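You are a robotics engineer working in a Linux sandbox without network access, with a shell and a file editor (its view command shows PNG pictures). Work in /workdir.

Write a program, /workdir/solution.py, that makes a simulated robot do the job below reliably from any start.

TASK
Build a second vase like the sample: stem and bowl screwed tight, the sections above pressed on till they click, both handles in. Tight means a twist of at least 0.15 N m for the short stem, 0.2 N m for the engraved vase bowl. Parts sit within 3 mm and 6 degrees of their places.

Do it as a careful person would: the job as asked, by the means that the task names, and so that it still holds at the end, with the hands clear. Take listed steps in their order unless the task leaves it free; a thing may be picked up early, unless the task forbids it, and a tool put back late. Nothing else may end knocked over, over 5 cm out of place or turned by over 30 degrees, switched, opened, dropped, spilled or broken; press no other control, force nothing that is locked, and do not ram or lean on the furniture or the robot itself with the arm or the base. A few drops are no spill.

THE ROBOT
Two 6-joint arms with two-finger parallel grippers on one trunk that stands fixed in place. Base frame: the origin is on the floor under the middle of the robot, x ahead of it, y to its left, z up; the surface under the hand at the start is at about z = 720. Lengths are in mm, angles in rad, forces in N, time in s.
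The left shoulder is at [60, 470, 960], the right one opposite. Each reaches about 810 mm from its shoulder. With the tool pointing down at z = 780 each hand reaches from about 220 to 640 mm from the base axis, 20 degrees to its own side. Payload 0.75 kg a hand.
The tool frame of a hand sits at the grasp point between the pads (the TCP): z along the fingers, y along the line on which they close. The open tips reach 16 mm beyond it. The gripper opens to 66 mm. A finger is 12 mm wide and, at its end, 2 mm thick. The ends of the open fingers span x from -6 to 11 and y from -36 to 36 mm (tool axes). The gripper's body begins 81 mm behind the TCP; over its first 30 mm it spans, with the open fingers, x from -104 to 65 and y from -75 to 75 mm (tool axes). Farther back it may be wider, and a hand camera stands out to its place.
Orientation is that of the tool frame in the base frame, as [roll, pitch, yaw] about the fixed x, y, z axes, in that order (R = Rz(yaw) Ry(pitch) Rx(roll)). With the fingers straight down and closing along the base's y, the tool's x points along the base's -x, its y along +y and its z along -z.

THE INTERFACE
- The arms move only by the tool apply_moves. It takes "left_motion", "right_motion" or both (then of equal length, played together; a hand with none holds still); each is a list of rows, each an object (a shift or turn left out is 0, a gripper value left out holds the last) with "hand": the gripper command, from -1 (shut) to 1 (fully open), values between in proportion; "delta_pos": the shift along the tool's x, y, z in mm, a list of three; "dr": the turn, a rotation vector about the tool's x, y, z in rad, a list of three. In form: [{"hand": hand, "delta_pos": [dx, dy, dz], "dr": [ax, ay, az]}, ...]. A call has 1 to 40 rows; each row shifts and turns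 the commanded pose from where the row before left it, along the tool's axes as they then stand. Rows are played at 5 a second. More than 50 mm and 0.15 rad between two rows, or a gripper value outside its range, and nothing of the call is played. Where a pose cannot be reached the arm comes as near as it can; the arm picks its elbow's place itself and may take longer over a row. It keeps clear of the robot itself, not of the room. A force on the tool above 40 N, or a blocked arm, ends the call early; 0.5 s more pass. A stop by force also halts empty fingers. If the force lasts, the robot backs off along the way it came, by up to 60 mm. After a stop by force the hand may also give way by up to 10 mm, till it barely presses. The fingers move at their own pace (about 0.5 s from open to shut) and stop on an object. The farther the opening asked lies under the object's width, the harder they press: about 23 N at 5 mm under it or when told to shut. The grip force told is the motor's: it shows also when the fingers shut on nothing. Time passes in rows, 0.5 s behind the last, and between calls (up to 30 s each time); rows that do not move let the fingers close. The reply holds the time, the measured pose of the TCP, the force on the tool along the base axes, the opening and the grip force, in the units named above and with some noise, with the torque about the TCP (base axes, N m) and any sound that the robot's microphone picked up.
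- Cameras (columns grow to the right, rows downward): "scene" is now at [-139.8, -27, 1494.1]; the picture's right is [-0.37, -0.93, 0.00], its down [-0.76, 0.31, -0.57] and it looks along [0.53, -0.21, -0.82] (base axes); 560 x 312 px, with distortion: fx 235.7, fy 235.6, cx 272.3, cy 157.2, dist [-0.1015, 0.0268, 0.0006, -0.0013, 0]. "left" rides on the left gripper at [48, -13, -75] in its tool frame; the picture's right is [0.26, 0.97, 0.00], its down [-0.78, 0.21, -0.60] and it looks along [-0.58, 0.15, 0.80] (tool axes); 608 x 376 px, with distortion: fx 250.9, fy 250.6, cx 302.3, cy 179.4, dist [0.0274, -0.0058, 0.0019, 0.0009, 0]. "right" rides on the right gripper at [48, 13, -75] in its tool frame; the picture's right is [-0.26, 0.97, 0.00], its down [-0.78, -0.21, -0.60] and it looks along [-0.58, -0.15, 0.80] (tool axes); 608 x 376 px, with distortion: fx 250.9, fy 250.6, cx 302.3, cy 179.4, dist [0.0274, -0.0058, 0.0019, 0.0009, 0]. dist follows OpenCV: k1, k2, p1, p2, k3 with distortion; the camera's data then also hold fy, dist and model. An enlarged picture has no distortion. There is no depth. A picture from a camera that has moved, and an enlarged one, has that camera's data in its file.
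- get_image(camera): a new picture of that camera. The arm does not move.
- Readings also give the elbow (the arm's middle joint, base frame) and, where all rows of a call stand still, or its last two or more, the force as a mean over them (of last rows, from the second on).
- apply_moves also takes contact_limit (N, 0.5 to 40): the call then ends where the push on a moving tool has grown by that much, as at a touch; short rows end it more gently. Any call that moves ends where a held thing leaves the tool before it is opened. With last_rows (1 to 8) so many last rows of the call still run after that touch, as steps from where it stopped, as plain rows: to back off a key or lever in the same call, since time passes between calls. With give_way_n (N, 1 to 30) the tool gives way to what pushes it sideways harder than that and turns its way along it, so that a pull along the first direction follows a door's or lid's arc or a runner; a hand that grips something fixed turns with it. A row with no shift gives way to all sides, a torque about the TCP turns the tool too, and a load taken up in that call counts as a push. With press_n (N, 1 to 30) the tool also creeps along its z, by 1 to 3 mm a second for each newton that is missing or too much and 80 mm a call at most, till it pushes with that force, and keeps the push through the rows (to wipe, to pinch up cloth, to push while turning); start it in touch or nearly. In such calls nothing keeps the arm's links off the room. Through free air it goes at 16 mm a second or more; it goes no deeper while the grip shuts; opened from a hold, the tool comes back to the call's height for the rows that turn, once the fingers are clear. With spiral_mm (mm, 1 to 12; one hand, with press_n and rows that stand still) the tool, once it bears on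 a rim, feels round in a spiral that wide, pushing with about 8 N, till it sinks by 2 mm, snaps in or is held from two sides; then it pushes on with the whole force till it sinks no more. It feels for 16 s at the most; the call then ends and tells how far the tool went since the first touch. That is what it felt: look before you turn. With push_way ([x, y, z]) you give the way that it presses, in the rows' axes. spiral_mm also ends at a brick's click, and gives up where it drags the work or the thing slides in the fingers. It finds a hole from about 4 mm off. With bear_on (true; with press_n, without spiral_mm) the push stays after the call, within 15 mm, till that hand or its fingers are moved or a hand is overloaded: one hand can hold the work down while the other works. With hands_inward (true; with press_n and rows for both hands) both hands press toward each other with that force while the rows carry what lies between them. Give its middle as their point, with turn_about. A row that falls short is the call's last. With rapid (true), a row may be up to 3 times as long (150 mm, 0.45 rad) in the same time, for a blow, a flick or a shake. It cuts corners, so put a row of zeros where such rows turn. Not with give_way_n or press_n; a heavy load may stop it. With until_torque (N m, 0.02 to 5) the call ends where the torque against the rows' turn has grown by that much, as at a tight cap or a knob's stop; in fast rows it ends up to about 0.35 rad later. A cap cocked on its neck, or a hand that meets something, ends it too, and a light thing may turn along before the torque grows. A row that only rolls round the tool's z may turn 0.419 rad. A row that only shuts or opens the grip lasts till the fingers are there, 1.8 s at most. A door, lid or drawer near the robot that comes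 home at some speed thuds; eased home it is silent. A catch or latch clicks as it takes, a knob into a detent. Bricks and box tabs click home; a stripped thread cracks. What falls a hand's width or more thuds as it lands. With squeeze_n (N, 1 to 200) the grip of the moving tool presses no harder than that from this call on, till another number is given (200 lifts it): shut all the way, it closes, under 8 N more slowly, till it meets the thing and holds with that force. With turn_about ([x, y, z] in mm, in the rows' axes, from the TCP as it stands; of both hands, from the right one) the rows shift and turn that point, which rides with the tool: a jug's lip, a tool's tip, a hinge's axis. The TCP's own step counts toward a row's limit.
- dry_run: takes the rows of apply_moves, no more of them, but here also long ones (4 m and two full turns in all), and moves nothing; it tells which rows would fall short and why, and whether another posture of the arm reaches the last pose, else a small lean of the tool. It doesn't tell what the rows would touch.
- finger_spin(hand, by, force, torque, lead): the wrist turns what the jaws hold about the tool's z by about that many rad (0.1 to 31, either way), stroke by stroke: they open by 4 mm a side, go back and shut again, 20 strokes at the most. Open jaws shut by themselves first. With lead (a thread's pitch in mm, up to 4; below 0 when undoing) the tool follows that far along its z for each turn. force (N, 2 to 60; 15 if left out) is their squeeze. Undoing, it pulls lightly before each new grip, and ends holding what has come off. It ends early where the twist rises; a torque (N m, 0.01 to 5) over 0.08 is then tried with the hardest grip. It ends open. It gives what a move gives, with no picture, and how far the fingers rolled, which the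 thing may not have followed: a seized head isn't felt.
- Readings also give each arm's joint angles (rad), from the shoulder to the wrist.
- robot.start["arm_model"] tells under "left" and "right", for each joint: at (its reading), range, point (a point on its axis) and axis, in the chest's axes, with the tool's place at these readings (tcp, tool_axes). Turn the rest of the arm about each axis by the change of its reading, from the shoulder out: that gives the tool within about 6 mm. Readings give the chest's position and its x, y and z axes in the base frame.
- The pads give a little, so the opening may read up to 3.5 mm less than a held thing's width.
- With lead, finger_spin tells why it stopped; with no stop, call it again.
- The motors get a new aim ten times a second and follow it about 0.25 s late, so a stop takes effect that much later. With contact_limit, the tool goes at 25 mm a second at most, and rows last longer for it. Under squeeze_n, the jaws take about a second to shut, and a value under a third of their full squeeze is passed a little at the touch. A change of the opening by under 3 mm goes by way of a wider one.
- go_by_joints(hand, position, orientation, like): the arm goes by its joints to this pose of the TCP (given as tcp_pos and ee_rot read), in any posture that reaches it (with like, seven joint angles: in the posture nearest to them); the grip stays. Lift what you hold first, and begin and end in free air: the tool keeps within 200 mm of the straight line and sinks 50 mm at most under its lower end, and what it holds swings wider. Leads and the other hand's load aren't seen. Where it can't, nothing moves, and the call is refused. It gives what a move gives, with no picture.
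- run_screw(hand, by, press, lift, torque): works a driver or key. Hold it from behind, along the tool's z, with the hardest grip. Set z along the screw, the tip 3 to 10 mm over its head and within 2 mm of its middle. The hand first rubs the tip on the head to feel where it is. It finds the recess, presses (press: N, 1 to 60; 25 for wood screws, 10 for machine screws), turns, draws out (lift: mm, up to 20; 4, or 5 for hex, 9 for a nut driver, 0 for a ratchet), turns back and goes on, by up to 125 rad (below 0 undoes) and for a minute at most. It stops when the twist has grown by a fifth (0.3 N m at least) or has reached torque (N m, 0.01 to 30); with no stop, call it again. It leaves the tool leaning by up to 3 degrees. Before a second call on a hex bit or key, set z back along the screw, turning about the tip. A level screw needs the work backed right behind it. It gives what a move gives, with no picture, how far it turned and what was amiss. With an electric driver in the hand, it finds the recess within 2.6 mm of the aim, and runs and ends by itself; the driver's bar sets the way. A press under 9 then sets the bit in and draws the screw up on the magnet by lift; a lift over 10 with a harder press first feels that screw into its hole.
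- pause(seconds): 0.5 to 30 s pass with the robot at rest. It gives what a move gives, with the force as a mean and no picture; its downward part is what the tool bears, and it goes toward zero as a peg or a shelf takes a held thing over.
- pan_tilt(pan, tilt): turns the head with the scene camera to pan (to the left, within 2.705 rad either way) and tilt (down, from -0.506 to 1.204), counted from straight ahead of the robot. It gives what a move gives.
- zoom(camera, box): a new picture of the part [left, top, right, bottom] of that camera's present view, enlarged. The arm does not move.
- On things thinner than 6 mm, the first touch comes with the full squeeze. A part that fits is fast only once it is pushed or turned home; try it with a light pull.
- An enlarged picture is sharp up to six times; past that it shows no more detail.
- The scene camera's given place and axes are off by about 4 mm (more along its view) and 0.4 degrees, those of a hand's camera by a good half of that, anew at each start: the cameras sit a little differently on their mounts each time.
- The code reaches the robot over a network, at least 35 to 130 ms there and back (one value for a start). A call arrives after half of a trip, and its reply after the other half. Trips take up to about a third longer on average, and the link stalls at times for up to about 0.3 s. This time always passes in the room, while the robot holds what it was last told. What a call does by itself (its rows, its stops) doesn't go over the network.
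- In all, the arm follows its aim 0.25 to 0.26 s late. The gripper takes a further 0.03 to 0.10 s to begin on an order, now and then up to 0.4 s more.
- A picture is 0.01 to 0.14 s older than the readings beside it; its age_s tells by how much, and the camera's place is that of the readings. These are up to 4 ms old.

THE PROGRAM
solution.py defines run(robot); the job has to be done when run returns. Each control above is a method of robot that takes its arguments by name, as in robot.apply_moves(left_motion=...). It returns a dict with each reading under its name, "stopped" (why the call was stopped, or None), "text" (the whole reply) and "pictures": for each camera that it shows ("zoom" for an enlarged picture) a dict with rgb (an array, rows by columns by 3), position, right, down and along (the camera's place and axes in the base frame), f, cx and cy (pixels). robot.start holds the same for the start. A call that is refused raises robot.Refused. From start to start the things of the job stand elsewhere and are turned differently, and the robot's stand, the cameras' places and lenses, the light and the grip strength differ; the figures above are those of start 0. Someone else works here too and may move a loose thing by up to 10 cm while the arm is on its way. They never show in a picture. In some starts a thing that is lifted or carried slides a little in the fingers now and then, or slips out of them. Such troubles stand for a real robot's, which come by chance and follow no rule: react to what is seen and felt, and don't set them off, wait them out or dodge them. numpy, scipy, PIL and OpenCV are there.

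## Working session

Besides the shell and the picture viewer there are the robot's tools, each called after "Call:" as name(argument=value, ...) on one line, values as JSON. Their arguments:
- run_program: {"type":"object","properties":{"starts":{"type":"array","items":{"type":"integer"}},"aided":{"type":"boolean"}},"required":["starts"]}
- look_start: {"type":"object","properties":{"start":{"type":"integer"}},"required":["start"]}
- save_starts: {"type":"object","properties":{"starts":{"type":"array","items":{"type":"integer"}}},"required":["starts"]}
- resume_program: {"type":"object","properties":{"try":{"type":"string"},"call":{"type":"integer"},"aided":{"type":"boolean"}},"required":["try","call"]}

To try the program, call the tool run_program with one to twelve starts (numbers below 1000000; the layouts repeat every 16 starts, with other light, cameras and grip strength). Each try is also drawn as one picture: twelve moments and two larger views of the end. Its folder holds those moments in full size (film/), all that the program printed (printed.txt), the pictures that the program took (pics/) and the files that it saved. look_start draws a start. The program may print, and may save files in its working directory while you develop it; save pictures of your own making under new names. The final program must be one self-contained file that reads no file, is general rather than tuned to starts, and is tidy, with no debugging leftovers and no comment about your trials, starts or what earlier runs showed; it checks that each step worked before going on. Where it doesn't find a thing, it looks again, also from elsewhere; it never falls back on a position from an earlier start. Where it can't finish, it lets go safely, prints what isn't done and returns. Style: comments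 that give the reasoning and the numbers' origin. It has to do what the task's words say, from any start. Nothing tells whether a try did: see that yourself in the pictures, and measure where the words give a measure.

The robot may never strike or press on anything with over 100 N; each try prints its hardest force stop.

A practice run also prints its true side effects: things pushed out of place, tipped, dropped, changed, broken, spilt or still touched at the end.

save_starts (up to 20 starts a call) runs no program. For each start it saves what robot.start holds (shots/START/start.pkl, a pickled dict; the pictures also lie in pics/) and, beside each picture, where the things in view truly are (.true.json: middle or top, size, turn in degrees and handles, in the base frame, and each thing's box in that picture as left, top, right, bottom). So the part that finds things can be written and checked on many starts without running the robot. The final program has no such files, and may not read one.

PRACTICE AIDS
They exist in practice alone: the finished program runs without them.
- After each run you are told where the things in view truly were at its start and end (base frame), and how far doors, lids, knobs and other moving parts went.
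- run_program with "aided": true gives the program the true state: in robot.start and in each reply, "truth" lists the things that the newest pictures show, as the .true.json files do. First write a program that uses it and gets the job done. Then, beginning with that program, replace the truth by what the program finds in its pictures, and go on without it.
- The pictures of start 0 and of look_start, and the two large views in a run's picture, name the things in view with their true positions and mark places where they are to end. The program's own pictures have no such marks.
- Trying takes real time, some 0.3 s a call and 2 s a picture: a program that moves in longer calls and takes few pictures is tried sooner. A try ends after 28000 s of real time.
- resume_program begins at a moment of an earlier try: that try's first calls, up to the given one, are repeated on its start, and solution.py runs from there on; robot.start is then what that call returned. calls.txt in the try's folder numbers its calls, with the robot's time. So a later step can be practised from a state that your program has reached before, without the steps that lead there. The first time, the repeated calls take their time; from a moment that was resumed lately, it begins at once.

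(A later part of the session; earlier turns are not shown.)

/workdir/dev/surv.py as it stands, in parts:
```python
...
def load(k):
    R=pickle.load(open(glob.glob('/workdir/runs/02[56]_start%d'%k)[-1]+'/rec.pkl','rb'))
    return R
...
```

```bash
cd /workdir; cat dev/wrap.py; cat dev/build.sh; cat dev/resume.sh; cat dev/dry.py; cat dev/replay.py; ls dev runs | head -120; df -h /workdir /tmp
```

```text
# ================================================================ development wrapper
import pickle, io, base64, zlib, sys, time, traceback
np.set_printoptions(precision=2, suppress=True, linewidth=200)
NAMES={'vase foot':'foot','black foot bead':'bead','short stem':'stem','engraved vase bowl':'bowl','copper band':'band','lugged shoulder':'shoulder','copper collar':'collar','black neck':'neck','round knop':'knop','fluted mouth':'mouth','handle block':'block','sample vase':'sample','sample sign':'sign'}
STD = ('time_s', 'left_', 'right_', 'chest', 'head pan')
LOG, STATE, OUT, CUR = [], None, '.', [None]
class REPLIES:
    def append(x):
        if OUT == '.':
            with open('replay.stream', 'ab') as f: pickle.dump(x, f)
def log(*a):
    j = CUR[0]; LOG.append('%4d %4.0f ' % (j.ncalls, j.now) + ' '.join(str(x) for x in a))
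def extra(r): return ' | '.join(l for l in r['text'].split('\n') if not l.startswith(STD) and 'joints allow' not in l)
def _registry(robot):
    reg = {'robot': robot}
    reg.update({'class ' + k: v for k, v in globals().items() if isinstance(v, type) and v.__module__ == Arm.__module__})
    reg.update({'shape ' + k: v for k, v in SHAPES.items()})
    reg.update({'const ' + k: v for k, v in globals().items() if isinstance(v, Shape)})
    return reg
def freeze(job):
    ids = {id(v): k for k, v in _registry(job.robot).items()}
    class P(pickle.Pickler):
        def persistent_id(s, o):
            if isinstance(o, np.ndarray) and o.size > 100000: return 'blank %s' % ' '.join(map(str, o.shape))
            return ids.get(id(o))
    f = io.BytesIO(); P(f).dump(job)
    return base64.b64encode(zlib.compress(f.getvalue())).decode()
def thaw(robot, state):
    reg = _registry(robot)
    class U(pickle.Unpickler):
        def persistent_load(s, k): return np.zeros([int(x) for x in k.split()[1:]], np.float32) if k.startswith('blank') else reg[k]
    return U(io.BytesIO(zlib.decompress(base64.b64decode(state)))).load()
def overlay(view, bodies, text):
    im = np.ascontiguousarray(np.clip(view.rgb, 0, 255).astype(np.uint8)[:, :, ::-1])
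    for b in bodies:
        if b.drawn:
            o = Outline(view, b, bodies, 7)
            for p, k in zip(o.uv, o.rim): cv2.circle(im, tuple(int(x) for x in p * 16), 14, (0, 255, 0) if k else (255, 0, 255), -1, cv2.LINE_AA, 4)
    if view.pose[2, 1] > 0: im = np.ascontiguousarray(im[::-1, ::-1])
    cv2.putText(im, text, (3, 14), 0, 0.5, (0, 255, 255), 1)
    return im
_fit = fit
def fit(views, bodies, reaches):
    counts = _fit(views, bodies, reaches); who = sys._getframe(1).f_code.co_name; j = CUR[0]
    if who == 'pin_down': who = sys._getframe(2).f_code.co_name
    if j is not None and who != 'candidates':
        j.counts = counts; j.fitted = (views, bodies)
        if OUT != '.':
            for view, _ in views[:2]:
                name = '%04d_%s' % (getattr(view, 'index', 0), who)
                cv2.imwrite('%s/%s.jpg' % (OUT, name), overlay(view, bodies, name + ' %.2f' % share(counts)))
    return counts
_pin_down = pin_down
def pin_down(view, thing, others):
    match = _pin_down(view, thing, others); CUR[0] and setattr(CUR[0], 'match', match)
    return match
class DArm(Arm):
    def settle(s, T, point=(0, 0, 0), within=0.6):
        n = s.cell.ncalls; Arm.settle(s, T, point, within); e = apply(T, point) - apply(s.tool, point)
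        log('      settle', s.cell.ncalls - n, 'calls', e, np.degrees(difference(T, s.tool)[3:]).round(1))
    def lower(s, by, stride, **k):
        T = s.tool
        try: Arm.lower(s, by, stride, **k)
        finally: log('      lower %.1f' % by, s.tool[:3, 3] - T[:3, 3] + UP * by, 'F', s.force)
    def close_on(s, thing, width):
        try: Arm.close_on(s, thing, width)
        finally: log('      close gap', s.gap, 'of', width, 'hold', s.hold[:3, 3] if s.held else None)
    def press(s, force, rows=2):
        z = s.tool[:3, 3]; Arm.press(s, force, rows)
        if force: log('      press', force, s.tool[:3, 3] - z, 'F', s.force)
    def orbit(s, angle, sink=0.):
        z = s.tool[:3, 3]; Arm.orbit(s, angle, sink); log('      orbit %.1f' % angle, s.tool[:3, 3] - z, 'F', s.force, 'tz', s.torque[2], 'gap', s.gap)
    def touch_down(s):
        z = s.tool[:3, 3]; Arm.touch_down(s); log('      touch', s.tool[:3, 3] - z, 'F', s.force)
    def learn(s):
        Arm.learn(s); res = [difference(seen, s.tool_at(q) @ s.mount) for q, seen, _ in s.sightings]
        log('   learn', s.hand, len(res), 'offs', np.degrees(s.offsets).round(1), 'base', s.base.round(1), 'res', np.array([norm(r[:3]) for r in res]).round(1))
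class DJob(Job):
    def __init__(s, robot):
        s.ncalls, s.now, s.true, s.step = 0, 0., {}, 0; CUR[0] = s; s.note(robot.start.get('truth'))
        Job.__init__(s, robot)
        for arm in s.arms.values(): arm.__class__ = DArm
    def __getstate__(s): return {k: v for k, v in s.__dict__.items() if k not in ('fitted',)}
    def note(s, truth):
        for t in truth or []: s.true[NAMES.get(t['name'], t['name'])] = t
    def call(s, name, **kw):
        s.ncalls += 1
        try: r = Job.call(s, name, **kw)
        except s.robot.Refused as e:
            REPLIES.append((s.ncalls, name, str(e))); log('#', name, 'REFUSED', e); raise
        s.note(r.get('truth')); s.now = r.get('time_s', s.now)
        if OUT == '.':
            REPLIES.append((s.ncalls, name, {**r, 'pictures': {k: {**p, 'rgb': cv2.imencode('.png', np.asarray(p['rgb']), [cv2.IMWRITE_PNG_COMPRESSION, 1])[1]} for k, p in r.get('pictures', {}).items() if name in ('zoom', 'get_image')}}))
        if 'left_tcp_pos' in r and extra(r): log('#', name, extra(r)[:300])
        return r
    def look(s, camera, at=None, span=30.):
        v = Job.look(s, camera, at, span); v.index = s.ncalls
        return v
    def err(s, name):
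        t = s.true.get(name)
        return (s.things[name].place[:2] - t['centre'][:2]).round(1) if t and name in s.things else ''
    def confirm(s, name, views):
        P = s.things[name].place; ok = Job.confirm(s, name, views)
        log('   confirm', name, ok, 'match %.2f' % s.match, 'moved', (s.things[name].place - P).round(1) if ok else '', 'err', s.err(name)); return ok
    def seek(s, views):
        before = set(s.missing); ok = Job.seek(s, views)
        if before: log('   seek found', [(n, s.things[n].place[:2].round().tolist()) for n in before - set(s.missing)], 'missing', list(s.missing))
        return ok
    def survey(s):
        Job.survey(s); log('   errors', ' '.join('%s %s' % (n, s.err(n)) for n in s.things), 'head', difference(s.head_error @ s.lenses['scene'].pose, s.lenses['scene'].pose)[:3])
    def choose_site(s):
        site = Job.choose_site(s); log('   site', site, 'from', s.vase.place); return site
    def take(s, name, grasp, piece=None):
        log('  take', name, grasp.arm.hand, 'lean %.2f cost %.1f' % (-math.asin(grasp.tool[2, 0]), grasp.cost)); Job.take(s, name, grasp, piece)
    def put(s, name, goals):
        Job.put(s, name, goals); log('  put', name, s.things[name].place)
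    def regard(s, arm):
        H = arm.hold; Job.regard(s, arm); d = difference(arm.hold, H); log('      regard %.2f' % share(s.counts), d[:3], np.degrees(d[3:]).round(1))
    def watch(s, arm, P, busy):
        q = arm.q; ok = Job.watch(s, arm, P, busy); eye = apply(arm.tool, arm.mount[:3, 3])
        log('   watch', arm.hand, ok, 'moved' if norm(q - arm.q) > 0.02 else 'stays', 'far %.0f slope %.2f' % (norm(eye - P), unit(eye - P)[2])); return ok
    def observe(s, arm, joint, first=False):
        V, H, n = s.vase.pose, arm.hold, len(s.vase.pieces); pose = None
        try: pose = Job.observe(s, arm, joint, first)
        finally:
            c = s.counts; side = s.fitted[0][-1][0]; d = (side.pose @ inverse(arm.other.tool @ arm.other.mount)); P = apply(V, joint)
            txt = 'vase %d:%.2f' % (c[:n, 0].sum(), share(c[:n])) + ' top %d:%.2f' % (c[n - 1, 0], share(c[n - 1])) + ' fing %.2f' % share(c[n])
            if arm.held is not None: txt += ' part %d:%.2f slid %s' % (c[n + 1, 0], share(c[n + 1]), (arm.hold - H)[:3, 3].round(1))
            txt += ' vase %s cam %s' % ((apply(s.vase.pose, joint) - P).round(1), (apply(d, P) - P).round(1))
            if pose is not None:
                rel = inverse(s.vase.pose) @ pose; lat = s.vase.pose[:3, :3] @ ((rel[:3, 3] - joint) * [1, 1, 0])
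                txt += ' rel %s z %.1f tilt %.1f' % (lat[:2], rel[2, 3], math.degrees(norm(swing(rel[:3, 2], UP))))
            log('    observe', 'first' * first, txt)
        return pose
    def recover(s):
        log(' RECOVER')
        try: Job.recover(s)
        finally:
            for n in s.missing: log('   truth of missing', n, {k: v for k, v in s.true.get(n, {}).items() if k != 'box'})
    def persist(s, step, *args):
        def logged(*a):
            try: return step(*a)
            except (Trouble, s.robot.Refused) as t:
                log(' TROUBLE', t, ' < '.join(f.name for f in traceback.extract_tb(t.__traceback__)[::-1][:6])); print(s.ncalls, step.__name__, args, end=' '); raise
        Job.persist(s, logged, *args)
def run(robot):
    t0 = time.time(); job = CUR[0] = DJob(robot) if STATE is None else thaw(robot, STATE); states = {}
    start = {k: v for k, v in robot.start.items()}
    try:
        steps = job.steps()
        for k in range(job.step, min(len(steps), LAST)):
            job.step = k; states[k] = (job.ncalls, freeze(job)); log('STEP', k, steps[k][0], 'real %.0f' % (time.time() - t0))
            try: job.persist(*steps[k][1:])
            except Trouble:
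                job.give_up(); print('Not done: ' + '; '.join(what for what, *_ in steps[k:])); return
        job.step = k + 1; states[k + 1] = (job.ncalls, freeze(job))
        print('The vase is built.' if LAST >= len(steps) else 'stopped')
    except Exception:
        print(traceback.format_exc()[-900:])
    finally:
        log('END real %.0f cpu %.0f' % (time.time() - t0, time.process_time())); print(LOG[-1])
        open(OUT + '/log.txt', 'w').write('\n'.join(LOG) + '\n')
        if OUT == '.': pickle.dump(dict(start=start, states=states), open('replay.pkl', 'wb'))
LAST = 99
#!/bin/bash
# build.sh [extra files]: concatenates the sources and the given files into solution.py
cd /workdir; cat src/[a-z]_*.py "$@" > solution.py; python3 -m py_compile solution.py && wc -l solution.py
#!/bin/bash
# resume.sh RUN STEP [LAST]: builds solution.py to go on from that step of that run, and tells the call
cd /workdir; python3 - "$@" <<'P'
import pickle,sys,glob
run=glob.glob('runs/%s*'%sys.argv[1])[0]; n,state=pickle.load(open(run+'/replay.pkl','rb'))['states'][int(sys.argv[2])]
open('dev/_state.py','w').write('STATE = %r\nLAST = %s\n'%(state,sys.argv[3] if len(sys.argv)>3 else 99)); print(run,'call',n)
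P
dev/build.sh dev/wrap.py dev/_state.py
# dry.py K...: runs the whole job on a layout with an ideal robot and ideal eyes
import os
os.environ['OMP_NUM_THREADS']=os.environ['OPENBLAS_NUM_THREADS']='1'
from off import *
import traceback
class IArm(Arm):
    def play(s,poses,opening=None,**o):
        c=s.cell; c.rows+=len(poses); c.calls+=1
        for T in poses:
            s.command=T; q=s.chain.solve(T[None],[s.aim])[0]
            if np.isnan(q).any() or (q<s.chain.range[:,0]).any() or (q>s.chain.range[:,1]).any(): raise Trouble('short')
            s.aim=q
        s.q=s.aim.copy()
        if opening is not None: s.gap=opening
        if s.held is not None: s.held.pose=s.tool@s.hold
    def note_friction(s,*a): pass
    def close_on(s,thing,width): s.gap=s.width=width; s.held=thing; s.carry(thing.pose)
    def press(s,force,rows=2): s.cell.heard='snap'; s.torque=vec(0,0,0.08+0.3*(force>15))
    def touch_down(s): s.shift(-UP*3)
class IJob(Job):
    def survey(s):
        s.rows=s.calls=0; s.line=[]
        for a in s.arms.values(): a.__class__=IArm; a.friction=np.zeros((6,2)); a.aim=a.q.copy(); a.command=a.chain.pose(a.q)
    def look(s,*a): return None
    def confirm(s,*a): return True
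    def regard(s,arm): pass
    def review(s):
        for a in s.arms.values(): s.park(a)
    def inspect(s): s.review()
    def observe(s,arm,joint,first=False):
        return arm.held.pose if arm.held is not None else max(s.vase.bodies(),key=lambda b:b.pose[2,3]).pose
    def take(s,name,g,piece=None):
        s.line.append('%s:%s%.2f/%.1f'%(name,g.arm.hand[0],lean(g.tool),g.cost) if g.cost>0.9 or g.arm is s.right or name=='foot' else name[:3]); Job.take(s,name,g,piece)
    def put(s,name,goals): Job.put(s,name,goals); s.line.append('>%s'%s.things[name].place[:2].round().astype(int))
    def watch(s,arm,P,busy):
        q=arm.q; ok=Job.watch(s,arm,P,busy); eye=apply(arm.tool,arm.mount[:3,3])
        if norm(q-arm.q)>0.02 and (norm(eye-P)>310 or unit(eye-P)[2]>0.35): s.line.append('(w%.0f,%.2f)'%(norm(eye-P),unit(eye-P)[2]))
        return ok
    def turn_vase(s,a): s.line.append('turn%.1f'%a); Job.turn_vase(s,a)
def dry(k,jitter=None):
    c=offline(k,IJob); t=time.time()
    if jitter: jitter(c)
    for what,step,*args in c.steps():
        def logged(*a):
            try: return step(*a)
            except Trouble as e: c.line.append('!![%s: %s %s]'%(what,e,'<'.join(f.name for f in traceback.extract_tb(e.__traceback__)[::-1][:3]))); raise
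        try:
            with contextlib.redirect_stdout(None): c.persist(logged,*args)
        except Trouble: c.line.append('FAILED'); break
    print(k,' '.join(c.line),'| %.0fs cpu, %d calls %d rows'%(time.time()-t,c.calls,c.rows),flush=True); return c
if __name__=='__main__':
    for k in map(int,sys.argv[1:]): dry(k)
# replay.py RUN FIRST [LAST] [own]: replays steps offline against the recorded replies; overlays go to /tmp/ov
import sys,glob,pickle,os,shutil
os.environ['OMP_NUM_THREADS']=os.environ['OPENBLAS_NUM_THREADS']='1'
folder=glob.glob('/workdir/runs/%s'%(sys.argv[1].rstrip('/') if 'start' in sys.argv[1] else sys.argv[1]+'*'))[0]
src=open(folder+'/solution.py').read() if 'own' in sys.argv else ''.join(open(f).read() for f in sorted(glob.glob('/workdir/src/[a-z]_*.py'))+['/workdir/dev/wrap.py'])
open('/tmp/_replay%s.py' % os.environ.get('OV','')[-1:] + '','w').write(src); exec(compile(src,'/tmp/_replay%s.py' % os.environ.get('OV','')[-1:] + '','exec'))
D=pickle.load(open(folder+'/replay.pkl','rb'))
if 'replies' not in D:
    D['replies']=[]
    with open(folder+'/replay.stream','rb') as f:
        while f.peek(1): D['replies'].append(pickle.load(f))
class Diverged(BaseException): pass
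class Fake:
    class Refused(Exception): pass
    def __init__(s,n): s.start=D['start']; s.queue=[r for r in D['replies'] if r[0]>n]
    def __getattr__(s,name):
        def f(**kw):
            if not s.queue or s.queue[0][1]!=name: raise Diverged(name,s.queue[0][:2] if s.queue else None)
            _,_,r=s.queue.pop(0)
            if isinstance(r,str): raise s.Refused(r)
            return {**r,'pictures':{k:{**p,'rgb':cv2.imdecode(p['rgb'],1)} for k,p in r['pictures'].items()}}
        return f
def go():
    global STATE,LAST,OUT
    first=int(sys.argv[2]); n,STATE=D['states'][first]; LAST=int(sys.argv[3]) if len(sys.argv)>3 and sys.argv[3].isdigit() else first+1
    OUT=os.environ.get('OV','/tmp/ov'); shutil.rmtree(OUT,ignore_errors=True); os.makedirs(OUT)
    try: run(Fake(n))
    except Diverged as e: print('diverged',e)
if __name__=='__main__': go()
dev:
_all.py
_exp.py
_state.py
base.py
build.sh
dry.py
fitprof.py
kin.py
layouts.py
lib.py
mont.py
off.py
old
pfit.py
profiles.py
rect.py
replay.py
resume.sh
show.py
src_old
surv.py
t19.py
t20.py
t21.py
t22.py
t23.py
t24.py
t25.py
t26.py
truth.py
wrap.py

runs:
002_start1
003_start0
004_start0
005_start0
006_start7
007_start1
008_start8
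009_start6
010_start6
011_start6
012_start6
013_start12
014_start12
015_start12
016_start12
017_start12
018_start12
019_start12
020_start12
021_start12
022_start12
023_start12
024_start12
025_start16
025_start17
025_start18
025_start19
025_start20
025_start21
025_start22
025_start23
026_start24
026_start25
026_start26
026_start28
026_start29
026_start30
026_start31
027_start12
028_start0
028_start5
029_start1
029_start10
029_start11
029_start13
029_start14
029_start2
029_start3
029_start4
029_start6
029_start7
029_start8
029_start9
030_start1
030_start10
030_start11
030_start2
030_start3
030_start4
030_start6
030_start7
030_start8
030_start9
Filesystem      Size  Used Avail Use% Mounted on
/dev/vda        252G  3.7G   78G   5% /
/dev/vda        252G  3.7G   78G   5% /
```

```bash
cd /workdir; cat dev/off.py; cat dev/truth.py; ls runs/029_start4 | head; ls runs/029_start4/film; cp -r src dev/src_v029; grep -n "STEP\|TROUBLE" runs/029_start4/log.txt | head -40
```

```text
from layouts import *
import time
TN={'block':'handle block','sample':'sample vase','sign':'sample sign'}
class Fake:
    class Refused(Exception): pass
    def __init__(s,k): s.start=pickle.load(open('/workdir/shots/%d/start.pkl'%k,'rb'))
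def offline(k,cls=Planner):
    c=cls(Fake(k)); L=layout(k); c.missing={}
    if 'sample sign' not in L: L['sample sign']=dict(centre=np.array(L['sample vase']['centre'])+[-80,-20,0],yaw=-90)
    for n in KIT:
        t=L[TN.get(n,n)]; c.things[n]=Thing(KIT[n],frame([*t['centre'][:2],TABLE],rot(UP*math.radians(t['yaw']+90*(n=='sign')))))
    for arm in c.arms.values():
        side=np.sign(arm.chain.shoulder[1]); arm.q=arm.reach(facing([280,500*side,1080],0.13*side,0.1))
    return c
def lean(h): return -math.asin(h[2,0])
# truth.py RUN FROM TO [words]: the true states in the replies
import pickle,sys,glob
f=glob.glob('/workdir/runs/%s/replay.stream'%sys.argv[1])[0]; words=sys.argv[4:]
with open(f,'rb') as g:
    while g.peek(1):
        n,name,r=pickle.load(g)
        if isinstance(r,str) or not int(sys.argv[2])<=n<=int(sys.argv[3]): continue
        T=[t for t in r.get('truth') or [] if not words or any(w in t['name'] for w in words)]
        if T: print(n,name,' '.join('%s %s y%.0f t%s;'%(t['name'].split()[-1],[int(x) for x in t['centre']],t['yaw'],t['tilt']) for t in T))
calls.txt
film
film.png
log.txt
pics
printed.txt
replay.pkl
replay.stream
solution.py
00_0s.png
01_38s.png
02_84s.png
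03_159s.png
04_210s.png
05_272s.png
06_347s.png
07_428s.png
08_531s.png
09_738s.png
10_908s.png
11_1127s.png
1:   0    0 STEP 0 find the kit real 0
19:  38  117 STEP 1 prepare the site real 202
25:  47  146  TROUBLE something is in the way of the right hand lower < lower < take < take < move < prepare
56:  98  247 STEP 2 put on the bead real 353
69: 134  305 STEP 3 put on the stem real 433
84: 185  386 STEP 4 screw the stem tight real 544
120: 260  507 STEP 5 put on the bowl real 744
139: 334  611 STEP 6 screw the bowl tight real 891
175: 412  752 STEP 7 put on the band real 1126
193: 449  802 STEP 8 put on the shoulder real 1185
209: 486  853 STEP 9 put on the collar real 1281
225: 518  900 STEP 10 put on the neck real 1353
237: 543  941  TROUBLE something is in the way of the left hand lower < lower < insert < add < logged
248: 562  989  TROUBLE the pictures do not show the vase and its part where they should be observe < observe < insert < add < logged
259: 581 1038  TROUBLE the pictures do not show the vase and its part where they should be observe < observe < insert < add < logged
270: 600 1087  TROUBLE the pictures do not show the vase and its part where they should be observe < observe < insert < add < logged
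282: 616 1124  TROUBLE the neck is not where it was take < take < fetch < add < logged
```

View /workdir/start0/pics/000_scene.png

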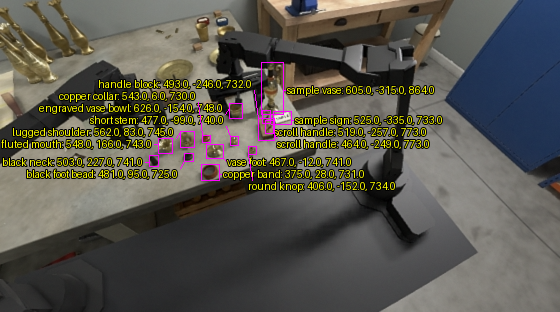

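```bash
cd /workdir; cat dev/_exp.py; cat dev/t26.py; grep -n -B3 -A25 "TROUBLE" runs/029_start1/log.txt | head -120
```

```text
import pickle, time
class XArm(Arm):
    def settle(self, T, point=(0, 0, 0), within=0.6):
        q = self.reach(T, self.q)
        J = self.chain.jacobian(q + self.offsets)[1]
        joints = np.linalg.inv(J)[:3, :3]
        way = np.sign(joints @ -UP) * [0, 1, 1] + [1, 0, 0]
        for size in (1.0, 1.5, 2.1, 2.1):
            lead = way * vec(0.005, 0.007 * size, 0.014 * size)
            lead = np.r_[lead, np.linalg.solve(J[3:, 3:], -J[3:, :3] @ lead)]
            back = 0.7 / size if self.rows == 1 else 1.0 / size
            self.follow([q - (1 + back * k / self.rows) * lead for k in range(self.rows, -1, -1)])
            self.way = way.copy(); self.mark('runup', T, point)
            self.T, self.point = T, point
            if self.creep(apply(T, point), point, within, joints):
                return True
        return False
    def shift(self, by, step=2.0):
        creeping = step == 4.0
        Arm.shift(self, by, self.slow if creeping else step)
        if creeping: self.mark('creep', self.T, self.point)
    def mark(self, what, T, point):
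        self.rec.append((what, apply(self.tool, point) - apply(T, point), self.q.copy(), self.aim.copy()))
def run(robot):
    job = Job(robot); random = np.random.default_rng(int(abs(robot.start['left_tcp_pos'][0]) * 10)); DATA = []
    things = [(*t['centre'][:2], max(t['size'][:2]) / 2 + 10, t['foot_top_z'][1]) for t in robot.start['truth']]
    sample = [t for t in robot.start['truth'] if t['name'] == 'sample vase']
    if not sample: print('no sample'); return
    posts = things + [(PLATE_EDGE - WALL, 0, WALL, PLATE_TOP), (700 + WALL, 0, WALL, 900)]
    job.missing = {}; job.posts = lambda *a: posts
    for arm in job.arms.values(): arm.__class__ = XArm; arm.resync()
    for arm in job.arms.values(): job.park(arm)
    t0 = time.time()
    try:
        for name, hand, radius, z, lean in (('neck', 'left', 340, 935, 0), ('bowl', 'left', 450, 835, 0), ('mouth', 'left', 430, 1010, 0), ('handle', 'right', 620, 945, 0.52), ('far', 'right', 570, 835, 0.3)):
            arm = job.arms[hand]; job.park(arm.other)
            for a in np.linspace(0.9, 0.0, 20):
                a = a * -np.sign(arm.chain.shoulder[1]); P = arm.chain.shoulder + radius * vec(math.cos(a), math.sin(a), 0); P[2] = z
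                T = facing(P, a, lean); q = arm.postures(np.array([shifted(T, UP * 25), shifted(T, -UP * 15)]))
                if np.isfinite(q).all() and arm.clearance(q, posts).min() > 8 and arm.travel(q[0], posts): break
            else: continue
            variants = [(s, l) for s in range(3) for l in range(4)]; random.shuffle(variants)
            for s, l in variants:
                arm.rec = []; arm.rows, arm.slow = ((1, 4.01), (5, 1.0), (8, 0.5))[s]
                arm.glide(shifted(T, UP * 10 + random.normal(0, 2, 3)), 6)
                point = vec(3.5, 0, 22)
                ok = arm.settle(T, point, 0.56); time.sleep(0.6)
                start = arm.tool
                for k in range(3):
                    by = -UP * 3
                    if l and k == 0:
                        J = arm.chain.jacobian(arm.q)[1]
                        by = by + J[:3, 0] * (arm.q[0] - arm.aim[0])
                    arm.shift(by, (1.6, 1.6, 0.62, 9)[l]); arm.mark('lower', start, point)
                DATA.append(dict(name=name, s=s, l=l, ok=ok, rec=arm.rec, a=a))
            arm.rise(30)
    finally:
        pickle.dump(DATA, open('exp.pkl', 'wb')); print(len(DATA), 'trials', time.time() - t0)
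import pickle,glob,sys,numpy as np
np.set_printoptions(precision=2,suppress=True,linewidth=200,floatmode='fixed')
D=[d for f in glob.glob('runs/%s*/exp.pkl'%sys.argv[1]) for d in pickle.load(open(f,'rb'))]
names=list(dict.fromkeys(d['name'] for d in D))
print('settle: calls mean, runups mean, fail')
for n in names:
    print(n.ljust(7),' | '.join('s%d %.1f %.2f %d'%(s,np.mean([len([r for r in d['rec'] if r[0]!='lower']) for d in X]),np.mean([len([r for r in d['rec'] if r[0]=='runup']) for d in X]),sum(not d['ok'] for d in X)) for s in sorted({d['s'] for d in D}) for X in [[d for d in D if d['name']==n and d['s']==s]]))
def drift(X,k):
    out=[]
    for d in X:
        e=[r[1] for r in d['rec'] if r[0]=='lower'][k]; a=d['a']
        out.append([e[0]*np.cos(a)+e[1]*np.sin(a),-e[0]*np.sin(a)+e[1]*np.cos(a),e[2]])
    return np.array(out)
for key in 'sl':
  for v in sorted({d[key] for d in D}):
    for k in (0,1):
        E=drift([d for d in D if d[key]==v and d['ok']],k); r=np.hypot(E[:,0],E[:,1])
        print(key,v,'step',k,len(E),'mean',E.mean(0),'sd',E.std(0),'r50 %.2f r90 %.2f r98 %.2f'%tuple(np.percentile(r,[50,90,98])))
for n in names:
  for s in sorted({d['s'] for d in D}):
    E=drift([d for d in D if d['name']==n and d['s']==s and d['ok']],0); r=np.hypot(E[:,0],E[:,1])
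    print(n,s,len(E),'mean',E.mean(0),'sd',E.std(0),'r50 %.2f r90 %.2f max %.2f'%tuple(np.percentile(r,[50,90,100])))
22-  47  154       settle 4 calls [0.03 4.26 1.33] [-0.  -0.1  0.4]
23-  50  159       lower 20.8 [-0.44 -0.73  0.43] F [-3.1 -3.9  1.1]
24-  51  160       close gap 7.1 of 7.0 hold [25.89  0.37 33.82]
25:  52  162  TROUBLE there is no place for the foot put < put < move < prepare < logged
26-  52  162  RECOVER
27-  61  180    confirm sample True match 0.60 moved [ 0.3  0.4 -0.5] err [  2.9 -10.9]
28-  61  180    confirm block True match 0.75 moved [-0.   0.3 -0.2] err [ 1.6 -9.5]
29-  61  180    confirm sign True match 1.02 moved [ 0.1 -0.1 -0.4] err [  0.9 -10. ]
30-  61  180    confirm bead True match 0.89 moved [ 0.2  0.2 -0.1] err [ 2.7 -9.3]
31-  61  180    confirm neck True match 0.91 moved [-0.6  0.1  0.2] err [ 2.  -8.5]
32-  61  180    confirm collar True match 0.88 moved [-0.2  0.1  0. ] err [ 2.1 -8.3]
33-  61  180    confirm stem True match 0.90 moved [-0.1  0.3  0.1] err [ 2.3 -8.1]
34-  61  180    confirm band True match 0.81 moved [0.  0.2 0.2] err [ 2.6 -8.6]
35-  61  180    confirm bowl True match 0.78 moved [ 0.3  0.1 -0.3] err [ 2.6 -9.6]
36-  61  180    confirm knop True match 0.77 moved [ 0.1  0.  -0.1] err [  1.4 -10. ]
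37-  61  180    confirm shoulder True match 0.61 moved [-0.3  0.1  0.5] err [ 2.5 -7.4]
38-  61  180    confirm mouth True match 0.58 moved [-0.3  0.3 -0.2] err [ 2.  -9.2]
39:  61  180  TROUBLE there is no place for the foot put < put < move < prepare < logged
40-  61  180  RECOVER
41-  67  180    confirm sample True match 0.60 moved [-0.  0.  0.] err [  2.9 -10.9]
42-  67  180    confirm block True match 0.75 moved [-0.  0. -0.] err [ 1.6 -9.5]
43-  67  180    confirm sign True match 1.02 moved [-0.  0.  0.] err [  0.8 -10. ]
44-  67  180    confirm bead True match 0.88 moved [ 0. -0. -0.] err [ 2.8 -9.3]
45-  67  180    confirm neck True match 0.93 moved [ 0.  0. -0.] err [ 2.  -8.5]
46-  67  180    confirm collar True match 0.88 moved [-0.1 -0.   0.1] err [ 2.  -8.4]
47-  67  180    confirm stem True match 0.90 moved [-0.  0.  0.] err [ 2.2 -8.1]
48-  67  180    confirm band True match 0.82 moved [-0.1 -0.   0.1] err [ 2.5 -8.6]
49-  67  180    confirm bowl True match 0.80 moved [ 0.   0.1 -0. ] err [ 2.7 -9.6]
50-  67  180    confirm knop True match 0.77 moved [-0.   0.1  0. ] err [ 1.4 -9.9]
51-  67  180    confirm shoulder True match 0.62 moved [-0.1 -0.   0.1] err [ 2.5 -7.4]
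52-  67  180    confirm mouth True match 0.55 moved [-0.1  0.   0.1] err [ 1.9 -9.2]
53:  67  180  TROUBLE there is no place for the foot put < put < move < prepare < logged
54-  67  180  RECOVER
55-  73  180    confirm sample True match 0.60 moved [ 0. -0. -0.] err [  2.9 -10.9]
56-  73  180    confirm block True match 0.75 moved [-0. -0.  0.] err [ 1.6 -9.5]
57-  73  180    confirm sign True match 1.02 moved [ 0.  -0.  -0.1] err [  0.9 -10. ]
58-  73  180    confirm bead True match 0.88 moved [-0.  0. -0.] err [ 2.8 -9.3]
59-  73  180    confirm neck True match 0.94 moved [-0. -0.  0.] err [ 2.  -8.5]
60-  73  180    confirm collar True match 0.88 moved [-0. -0.  0.] err [ 2.  -8.4]
61-  73  180    confirm stem True match 0.90 moved [-0.  0.  0.] err [ 2.2 -8.1]
62-  73  180    confirm band True match 0.82 moved [ 0.  -0.  -0.1] err [ 2.5 -8.6]
63-  73  180    confirm bowl True match 0.79 moved [ 0.1 -0.  -0.1] err [ 2.7 -9.6]
64-  73  180    confirm knop True match 0.73 moved [-0. -0. -0.] err [ 1.3 -9.9]
65-  73  180    confirm shoulder True match 0.63 moved [ 0. -0. -0.] err [ 2.5 -7.5]
66-  73  180    confirm mouth True match 0.57 moved [ 0. -0. -0.] err [ 1.9 -9.2]
67:  73  180  TROUBLE there is no place for the foot put < put < move < prepare < logged
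68-  73  180  RECOVER
69-  79  180    confirm sample True match 0.60 moved [ 0. -0. -0.] err [  2.9 -10.9]
70-  79  180    confirm block True match 0.76 moved [ 0.1 -0.  -0.1] err [ 1.6 -9.5]
71-  79  180    confirm sign True match 1.02 moved [-0.   0.   0.1] err [  0.8 -10. ]
72-  79  180    confirm bead True match 0.89 moved [-0. -0.  0.] err [ 2.7 -9.3]
73-  79  180    confirm neck True match 0.91 moved [ 0.  0. -0.] err [ 2.  -8.5]
74-  79  180    confirm collar True match 0.88 moved [ 0. -0. -0.] err [ 2.  -8.4]
75-  79  180    confirm stem True match 0.90 moved [ 0. -0. -0.] err [ 2.3 -8.1]
76-  79  180    confirm band True match 0.81 moved [-0. -0.  0.] err [ 2.5 -8.6]
77-  79  180    confirm bowl True match 0.79 moved [-0.1 -0.1  0.1] err [ 2.6 -9.7]
78-  79  180    confirm knop True match 0.73 moved [0. 0. 0.] err [ 1.3 -9.9]
79-  79  180    confirm shoulder True match 0.62 moved [-0.1 -0.   0.1] err [ 2.4 -7.5]
80-  79  180    confirm mouth True match 0.58 moved [0. 0. 0.] err [ 1.9 -9.2]
81:  79  180  TROUBLE there is no place for the foot put < put < move < prepare < logged
82-  79  180  RECOVER
83-  85  180    confirm sample True match 0.60 moved [ 0. -0. -0.] err [  3.  -10.9]
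84-  85  180    confirm block True match 0.75 moved [-0.  0.  0.] err [ 1.6 -9.5]
85-  85  180    confirm sign True match 1.02 moved [ 0.  -0.  -0.1] err [  0.9 -10. ]
86-  85  180    confirm bead True match 0.89 moved [-0.  0.  0.] err [ 2.7 -9.3]
87-  85  180    confirm neck True match 0.91 moved [-0. -0.  0.] err [ 2.  -8.5]
88-  85  180    confirm collar True match 0.88 moved [-0.  0. -0.] err [ 2.  -8.4]
89-  85  180    confirm stem True match 0.89 moved [ 0.  -0.  -0.1] err [ 2.3 -8.1]
90-  85  180    confirm band True match 0.80 moved [ 0.  0. -0.] err [ 2.5 -8.6]
91-  85  180    confirm bowl True match 0.77 moved [-0.1  0.1  0.1] err [ 2.5 -9.6]
92-  85  180    confirm knop True match 0.77 moved [-0.  -0.1 -0. ] err [  1.3 -10. ]
93-  85  180    confirm shoulder True match 0.60 moved [ 0.1  0.  -0.1] err [ 2.5 -7.5]
94-  85  180    confirm mouth True match 0.56 moved [ 0.  -0.1 -0.1] err [ 2.  -9.2]
95:  85  180  TROUBLE there is no place for the foot put < put < move < prepare < logged
96-  88  208       regard 0.92 [-2.31  0.01  4.66] [ 0.3 -7.6 -0.1]
97-  91  212       touch [ 0.04 -0.25 -1.57] F [ 0.5 -2.3  6.8]
98-  94  217   put foot [294.16 -43.69 720.  ]
99-  96  228 END real 349 cpu 41
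```

```bash
cd /workdir; python3 dev/t26.py 030 | sed -n 7,21p; grep -n -A12 "STEP 0" runs/029_start14/log.txt | head -5; grep -n "TROUBLE\|seek\|confirm bead" runs/029_start14/log.txt | head -30; grep -h "truth of missing" runs/029*/log.txt | cut -c1-260 | sort -u -k5 | head -20
```

```text
s 0 step 0 197 mean [-0.05  0.02 -2.92] sd [0.56 0.30 0.79] r50 0.45 r90 0.99 r98 1.59
s 0 step 1 197 mean [ 0.03  0.00 -5.78] sd [0.66 0.34 0.89] r50 0.54 r90 1.12 r98 1.57
s 1 step 0 196 mean [ 0.03 -0.01 -2.76] sd [0.53 0.26 0.72] r50 0.43 r90 0.91 r98 1.28
s 1 step 1 196 mean [ 0.09  0.00 -5.64] sd [0.62 0.30 0.80] r50 0.53 r90 1.13 r98 1.49
s 2 step 0 198 mean [ 0.14  0.01 -2.63] sd [0.56 0.22 0.73] r50 0.49 r90 0.97 r98 1.29
s 2 step 1 198 mean [ 0.17  0.02 -5.47] sd [0.58 0.26 0.85] r50 0.49 r90 1.05 r98 1.41
l 0 step 0 146 mean [ 0.07 -0.07 -2.66] sd [0.51 0.31 0.74] r50 0.50 r90 0.93 r98 1.26
l 0 step 1 146 mean [ 0.14 -0.07 -5.56] sd [0.58 0.41 0.82] r50 0.58 r90 1.15 r98 1.44
l 1 step 0 147 mean [ 0.02  0.04 -2.82] sd [0.53 0.22 0.77] r50 0.41 r90 0.91 r98 1.38
l 1 step 1 147 mean [ 0.09  0.05 -5.67] sd [0.62 0.22 0.83] r50 0.50 r90 1.02 r98 1.49
l 2 step 0 148 mean [-0.08  0.02 -3.00] sd [0.59 0.26 0.74] r50 0.49 r90 0.97 r98 1.47
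l 2 step 1 148 mean [-0.03  0.03 -5.87] sd [0.68 0.26 0.86] r50 0.52 r90 1.11 r98 1.64
l 3 step 0 150 mean [ 0.15  0.02 -2.59] sd [0.56 0.24 0.71] r50 0.45 r90 0.97 r98 1.51
l 3 step 1 150 mean [ 0.18  0.02 -5.42] sd [0.60 0.25 0.86] r50 0.50 r90 1.08 r98 1.40
neck 0 40 mean [-0.06 -0.12 -2.82] sd [0.55 0.23 0.50] r50 0.45 r90 0.99 max 1.46
1:   0    0 STEP 0 find the kit real 0
2-  13   17    seek found [('bowl', [413.0, 14.0]), ('knop', [431.0, -174.0]), ('sign', [357.0, -290.0]), ('band', [300.0, 209.0]), ('sample', [439.0, -271.0]), ('neck', [337.0, -12.0]), ('block', [321.0, -137.0]), ('mouth', [382.0, 185.0]), ('shoulder', [244.0, -12.0]), ('collar', [464.0, 125.0]), ('stem', [389.0, 96.0])] missing ['foot', 'bead']
3-  15   35    learn left 1 offs [ 1.2  0.3 -0.2 -0.7  1.5  0.5] base [-3.2 -4.9  0.2] res [0.1]
4-  17   41    learn left 2 offs [ 1.4  0.9 -1.4 -0.9  1.9  1. ] base [-6.8  0.3 -2.2] res [1.5 1.5]
5-  19   50    learn left 3 offs [ 0.8  0.5 -0.6 -1.   1.6  0.5] base [-8.6 -4.4 -1.7] res [2.  1.5 0.4]
2:  13   17    seek found [('bowl', [413.0, 14.0]), ('knop', [431.0, -174.0]), ('sign', [357.0, -290.0]), ('band', [300.0, 209.0]), ('sample', [439.0, -271.0]), ('neck', [337.0, -12.0]), ('block', [321.0, -137.0]), ('mouth', [382.0, 185.0]), ('shoulder', [244.0, -12.0]), ('collar', [464.0, 125.0]), ('stem', [389.0, 96.0])] missing ['foot', 'bead']
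17:  41  129    seek found [] missing ['foot', 'bead']
18:  43  144    seek found [] missing ['foot', 'bead']
19:  45  148    seek found [] missing ['foot', 'bead']
20:  47  154    seek found [] missing ['foot', 'bead']
21:  49  159    seek found [] missing ['foot', 'bead']
22:  51  166    seek found [('foot', [216.0, 342.0])] missing ['bead']
23:  53  173    seek found [] missing ['bead']
24:  57  192    seek found [] missing ['bead']
25:  60  204    seek found [] missing ['bead']
26:  64  219    seek found [] missing ['bead']
27:  69  239    seek found [('bead', [215.0, 201.0])] missing []
49: 116  348    confirm bead False match 0.00 moved  err 
50: 116  348  TROUBLE the bead is not where it was take < take < move < set_aside < fetch < add
64: 125  361    seek found [] missing ['bead']
65: 128  375    seek found [] missing ['bead']
66: 130  378    seek found [] missing ['bead']
67: 133  390    seek found [] missing ['bead']
68: 135  395    seek found [] missing ['bead']
69: 137  398    seek found [] missing ['bead']
70: 139  403    seek found [] missing ['bead']
71: 142  418    seek found [] missing ['bead']
72: 145  433    seek found [('bead', [218.0, 199.0])] missing []
74: 147  442    confirm bead False match 0.00 moved  err 
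75: 147  442  TROUBLE the bead is not where it was take < take < move < set_aside < fetch < add
89: 157  462    seek found [] missing ['bead']
90: 159  473    seek found [] missing ['bead']
91: 162  490    seek found [] missing ['bead']
92: 165  504    seek found [] missing ['bead']
93: 167  510    seek found [] missing ['bead']
 198  648    truth of missing bead {'name': 'black foot bead', 'centre': [228.0, 208.0, 725.0], 'size': [37.0, 37.0, 10.0], 'yaw': -105.0, 'tilt': 0, 'foot_top_z': [720.0, 730.0]}
 777 1463    truth of missing block {'name': 'handle block', 'centre': [223.0, -513.0, 995.0], 'size': [100.0, 50.0, 24.0], 'yaw': -113.0, 'tilt': 46, 'foot_top_z': [954.0, 1036.0]}
 522 1063    truth of missing collar {'name': 'copper collar', 'centre': [281.0, 541.0, 10.0], 'size': [32.0, 32.0, 21.0], 'yaw': 162.0, 'tilt': 0, 'foot_top_z': [0.0, 21.0]}
 223  517    truth of missing stem {'name': 'short stem', 'centre': [370.0, 60.0, 733.0], 'size': [28.0, 28.0, 40.0], 'yaw': 167.0, 'tilt': 98, 'foot_top_z': [711.0, 756.0]}
```

```bash
cd /workdir; grep -n "lost its load\|leaves\|left the" runs/029*/log.txt runs/028*/log.txt | cut -c1-220 | head -30; cat dev/layouts.py | head -30
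```

```text
runs/029_start10/log.txt:178: 425  811 # apply_moves stopped in row 14 (left hand): the held thing left the tool; the commanded pose is now the measured one
runs/029_start10/log.txt:179: 426  812  TROUBLE the left arm stopped: stopped in row 14 (left hand): the held thing left the tool; the commanded pose is now the measured one play < send < follow < travel < go < come_over
runs/029_start11/log.txt:197: 470  891 # apply_moves heard: thud | stopped in row 26 (left hand): the held thing left the tool; the commanded pose is now the measured one
runs/029_start11/log.txt:199: 471  892  TROUBLE the left arm stopped: stopped in row 26 (left hand): the held thing left the tool; the commanded pose is now the measured one play < send < follow < travel < go < come_over
runs/029_start4/log.txt:272: 602 1098 # apply_moves heard: thud, thud | stopped in row 39 (left hand): the held thing left the tool; the commanded pose is now the measured one
runs/029_start6/log.txt:62: 171  348 # apply_moves stopped in row 11 (left hand): the held thing left the tool; the commanded pose is now the measured one
runs/029_start6/log.txt:63: 172  349  TROUBLE the left arm stopped: stopped in row 11 (left hand): the held thing left the tool; the commanded pose is now the measured one play < send < follow < travel < go < come_over
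runs/029_start9/log.txt:203: 482  878 # apply_moves stopped in row 9 (left hand): the held thing left the tool; the commanded pose is now the measured one
runs/029_start9/log.txt:204: 483  879  TROUBLE the left arm stopped: stopped in row 9 (left hand): the held thing left the tool; the commanded pose is now the measured one play < send < follow < travel < go < come_over
runs/028_start0/log.txt:199: 467  856 # apply_moves heard: thud | stopped in row 20 (right hand): the held thing left the tool; the commanded pose is now the measured one
runs/028_start0/log.txt:200: 468  856  TROUBLE the right arm stopped: stopped in row 20 (right hand): the held thing left the tool; the commanded pose is now the measured one play < send < follow < travel < go < come_ove
runs/028_start0/log.txt:323: 784 1388 # apply_moves stopped in row 3 (right hand): the held thing left the tool; the commanded pose is now the measured one
runs/028_start0/log.txt:324: 785 1389  TROUBLE the right arm stopped: stopped in row 3 (right hand): the held thing left the tool; the commanded pose is now the measured one play < send < follow < travel < go < put
from lib import *
def layout(k):
    out={}; 
    for f in sorted(glob.glob('/workdir/shots/%d/pics/*.true.json'%k)):
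        d=json.load(open(f)); d=d if isinstance(d,list) else d.get('things',d)
        for t in d:
            n=NAMES.get(t['name'],t['name'])
            if n=='scroll handle': continue
            out[n]=t
    return out
if __name__=='__main__':
    Z=[]
    for k in range(16):
        L=layout(k); im=np.full((330,460,3),255,np.uint8); s=0.4
        P=lambda x,y:(int((600-y)*s),int((820-x)*s))
        for y in (470,-470):
            cv2.circle(im,P(60,y),4,(0,0,0),-1); cv2.circle(im,P(60,y),int(590*s),(200,200,200),1)
        for n,t in L.items():
            c=t['centre']
            if n in SHAPES:
                cv2.circle(im,P(*c[:2]),int(SHAPES[n].radius*s),(0,0,255) if n=='foot' else (0,120,0),1); cv2.putText(im,n[:3],P(*c[:2]),0,0.3,(0,0,0),1)
            elif 'size' in t:
                a=math.radians(t['yaw']); u=np.array([math.cos(a),math.sin(a)]); w=np.array([-u[1],u[0]])
                pts=[P(*(np.array(c[:2])+i*u*t['size'][0]/2+j*w*t['size'][1]/2)) for i,j in ((1,1),(1,-1),(-1,-1),(-1,1))]
                cv2.polylines(im,[np.array(pts)],True,(200,0,0),1)
        cv2.putText(im,'%d missing %s'%(k,[n for n in ORDER if n not in L]),(3,12),0,0.4,(0,0,0),1); cv2.rectangle(im,(0,0),(459,329),(0,0,0)); Z.append(im)
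        sv=np.array(L['sample vase']['centre'][:2]) if 'sample vase' in L else None
        rel=np.array([np.array(L[n]['centre'][:2])-sv for n in ORDER if n in L])
        print(k,'sample',sv,'rel x',rel[:,0].min(),rel[:,0].max(),'y',rel[:,1].min(),rel[:,1].max(),'foot',np.array(L['foot']['centre'][:2])-sv,'block',np.array(L['handle block']['centre'][:2])-sv,L['handle block']['yaw'],'far',[(n,int(math.hypot(L[n]['centre'][0]-60,L[n]['centre'][1]-470))) for n in ORDER if n in L and math.hypot(L[n]['centre'][0]-60,L[n]['centre'][1]-470)>585])
    mont(Z,'/workdir/pics/m.png',4)
```

```bash
cd /workdir; sed -n 44,52p runs/029_start14/log.txt | cut -c1-200; ls /tmp/ovs/14 2>/dev/null | head -40 | tr '\n' ' '; ls runs/029_start14/pics | sed -n 1,200p | tr '\n' ' ' | cut -c1-1500
```

```text
 107  328       regard 0.89 [ 0.73  0.83 -0.42] [-0.2  0.2  0.1]
 111  334       touch [-0.24 -0.62 -3.87] F [-3.6  2.7  8.6]
 114  339   put shoulder [343.6  295.19 720.  ]
 114  339 STEP 2 put on the bead real 443
 114  339   take bead left lean 0.60 cost 3.6
 116  348    confirm bead False match 0.00 moved  err 
 116  348  TROUBLE the bead is not where it was take < take < move < set_aside < fetch < add
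 116  348  RECOVER
 125  361    confirm sample True match 0.55 moved [-2.   1.1  3.3] err [-16.3  -6.7]
0008_calibrate.jpg 0008_pin_down.jpg 0009_calibrate.jpg 0009_pin_down.jpg 0010_pin_down.jpg 0011_pin_down.jpg 0012_pin_down.jpg 0013_pin_down.jpg 0015_find_mount.jpg 0015_pin_down.jpg 0015_resect.jpg 0017_pin_down.jpg 0017_resect.jpg 0019_resect.jpg 0021_resect.jpg 0023_pin_down.jpg 0023_resect.jpg 0025_pin_down.jpg 0025_resect.jpg 0029_find_mount.jpg 0029_pin_down.jpg 0029_resect.jpg 0031_resect.jpg 0033_resect.jpg 0035_pin_down.jpg 0035_resect.jpg 0037_resect.jpg 0039_resect.jpg 0043_pin_down.jpg 0045_pin_down.jpg 0047_pin_down.jpg 0049_pin_down.jpg 0051_pin_down.jpg 0053_pin_down.jpg 0057_pin_down.jpg 0060_pin_down.jpg 0069_pin_down.jpg 0071_pin_down.jpg 0084_regard.jpg 0093_pin_down.jpg 000_left.json 000_left.png 000_right.json 000_right.png 000_scene.json 000_scene.png 004_scene.json 004_scene.png 009_zoom.json 009_zoom.png 010_zoom.json 010_zoom.png 011_zoom.json 011_zoom.png 012_zoom.json 012_zoom.png 013_zoom.json 013_zoom.png 014_zoom.json 014_zoom.png 017_left.json 017_left.png 020_left.json 020_left.png 023_left.json 023_left.png 026_left.json 026_left.png 029_left.json 029_left.png 032_left.json 032_left.png 038_right.json 038_right.png 041_right.json 041_right.png 044_right.json 044_right.png 047_right.json 047_right.png 050_right.json 050_right.png 052_right.json 052_right.png 058_right.json 058_right.png 060_right.json 060_right.png 063_right.json 063_right.png 065_right.json 065_right.png 068_right.json 068_right.png 070_right.json 070_right.png 076_left.json 076_left.png 080_right.json 080_right.png 085_left.json 085_left.png 091_right.json 091_right.png 094_zoom.json 094_zoom.png 108_zoom.json 108_zoom.png 119_zoom.json 119_zoom.png 134_zoom.json 134_zoom.png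 144_zoom.json 144_zoom.png 149_zoom.json 149_zoom.png 150_zoom.json 150_zoom.png 151_zoom.json 151_zoom.png 152_zoom.json 152_zoom.png 153_zoom.json 153_zoom.png 154_zoom.json 154_zoom.png 157_right.json 157_right.png 159_right.json 159_right.png 163_right.json 163_right.png 165_right.json 165_right.png 167_right.json 167_right.png 169_right.json 169_right.png 173_left.json 173_left.png 177_right.json 177_right.png 179_zoom.json 179_zoom.png 185_zoom.json 185_zoom.png 186_zoom.json 186_zoo
```

```bash
cd /workdir; cat dev/mont.py; P=runs/029_start14/pics; python3 dev/mont.py $P/144_zoom.png $P/085_left.png $P/091_right.png $P/177_right.png -c 2; python3 -c "
import json
for n in ('144_zoom','085_left','091_right','177_right'): d=json.load(open('$P/%s.json'%n)); print(n,d.get('position'))"
```

```text
import sys, cv2, numpy as np, os
def mont(files, out, cols=4, crop=None, scale=1.0, label=True):
    ims=[]
    for f in files:
        im=cv2.imread(f) if isinstance(f,str) else f
        if crop: im=im[crop[1]:crop[3],crop[0]:crop[2]]
        if scale!=1: im=cv2.resize(im,None,fx=scale,fy=scale,interpolation=cv2.INTER_AREA if scale<1 else cv2.INTER_CUBIC)
        im=im.copy()
        if label and isinstance(f,str): cv2.putText(im,os.path.basename(f)[:-4],(3,12),cv2.FONT_HERSHEY_SIMPLEX,0.4,(0,255,255),1)
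        ims.append(im)
    h=max(i.shape[0] for i in ims); w=max(i.shape[1] for i in ims)
    rows=(len(ims)+cols-1)//cols
    M=np.zeros((rows*h,cols*w,3),np.uint8)
    for k,i in enumerate(ims): M[k//cols*h:k//cols*h+i.shape[0],k%cols*w:k%cols*w+i.shape[1]]=i
    cv2.imwrite(out,M)
if __name__=='__main__':
    import argparse
    a=argparse.ArgumentParser(); a.add_argument('files',nargs='+'); a.add_argument('-o',default='/workdir/pics/m.png'); a.add_argument('-c',type=int,default=4); a.add_argument('--crop',type=int,nargs=4); a.add_argument('-s',type=float,default=1)
    a=a.parse_args(); mont(a.files,a.o,a.c,a.crop,a.s)
144_zoom [332.2, 181.6, 812.5]
085_left [404.3, 80.2, 926.9]
091_right [310.0, -25.4, 947.0]
177_right [339.3, -257.1, 925.5]
```

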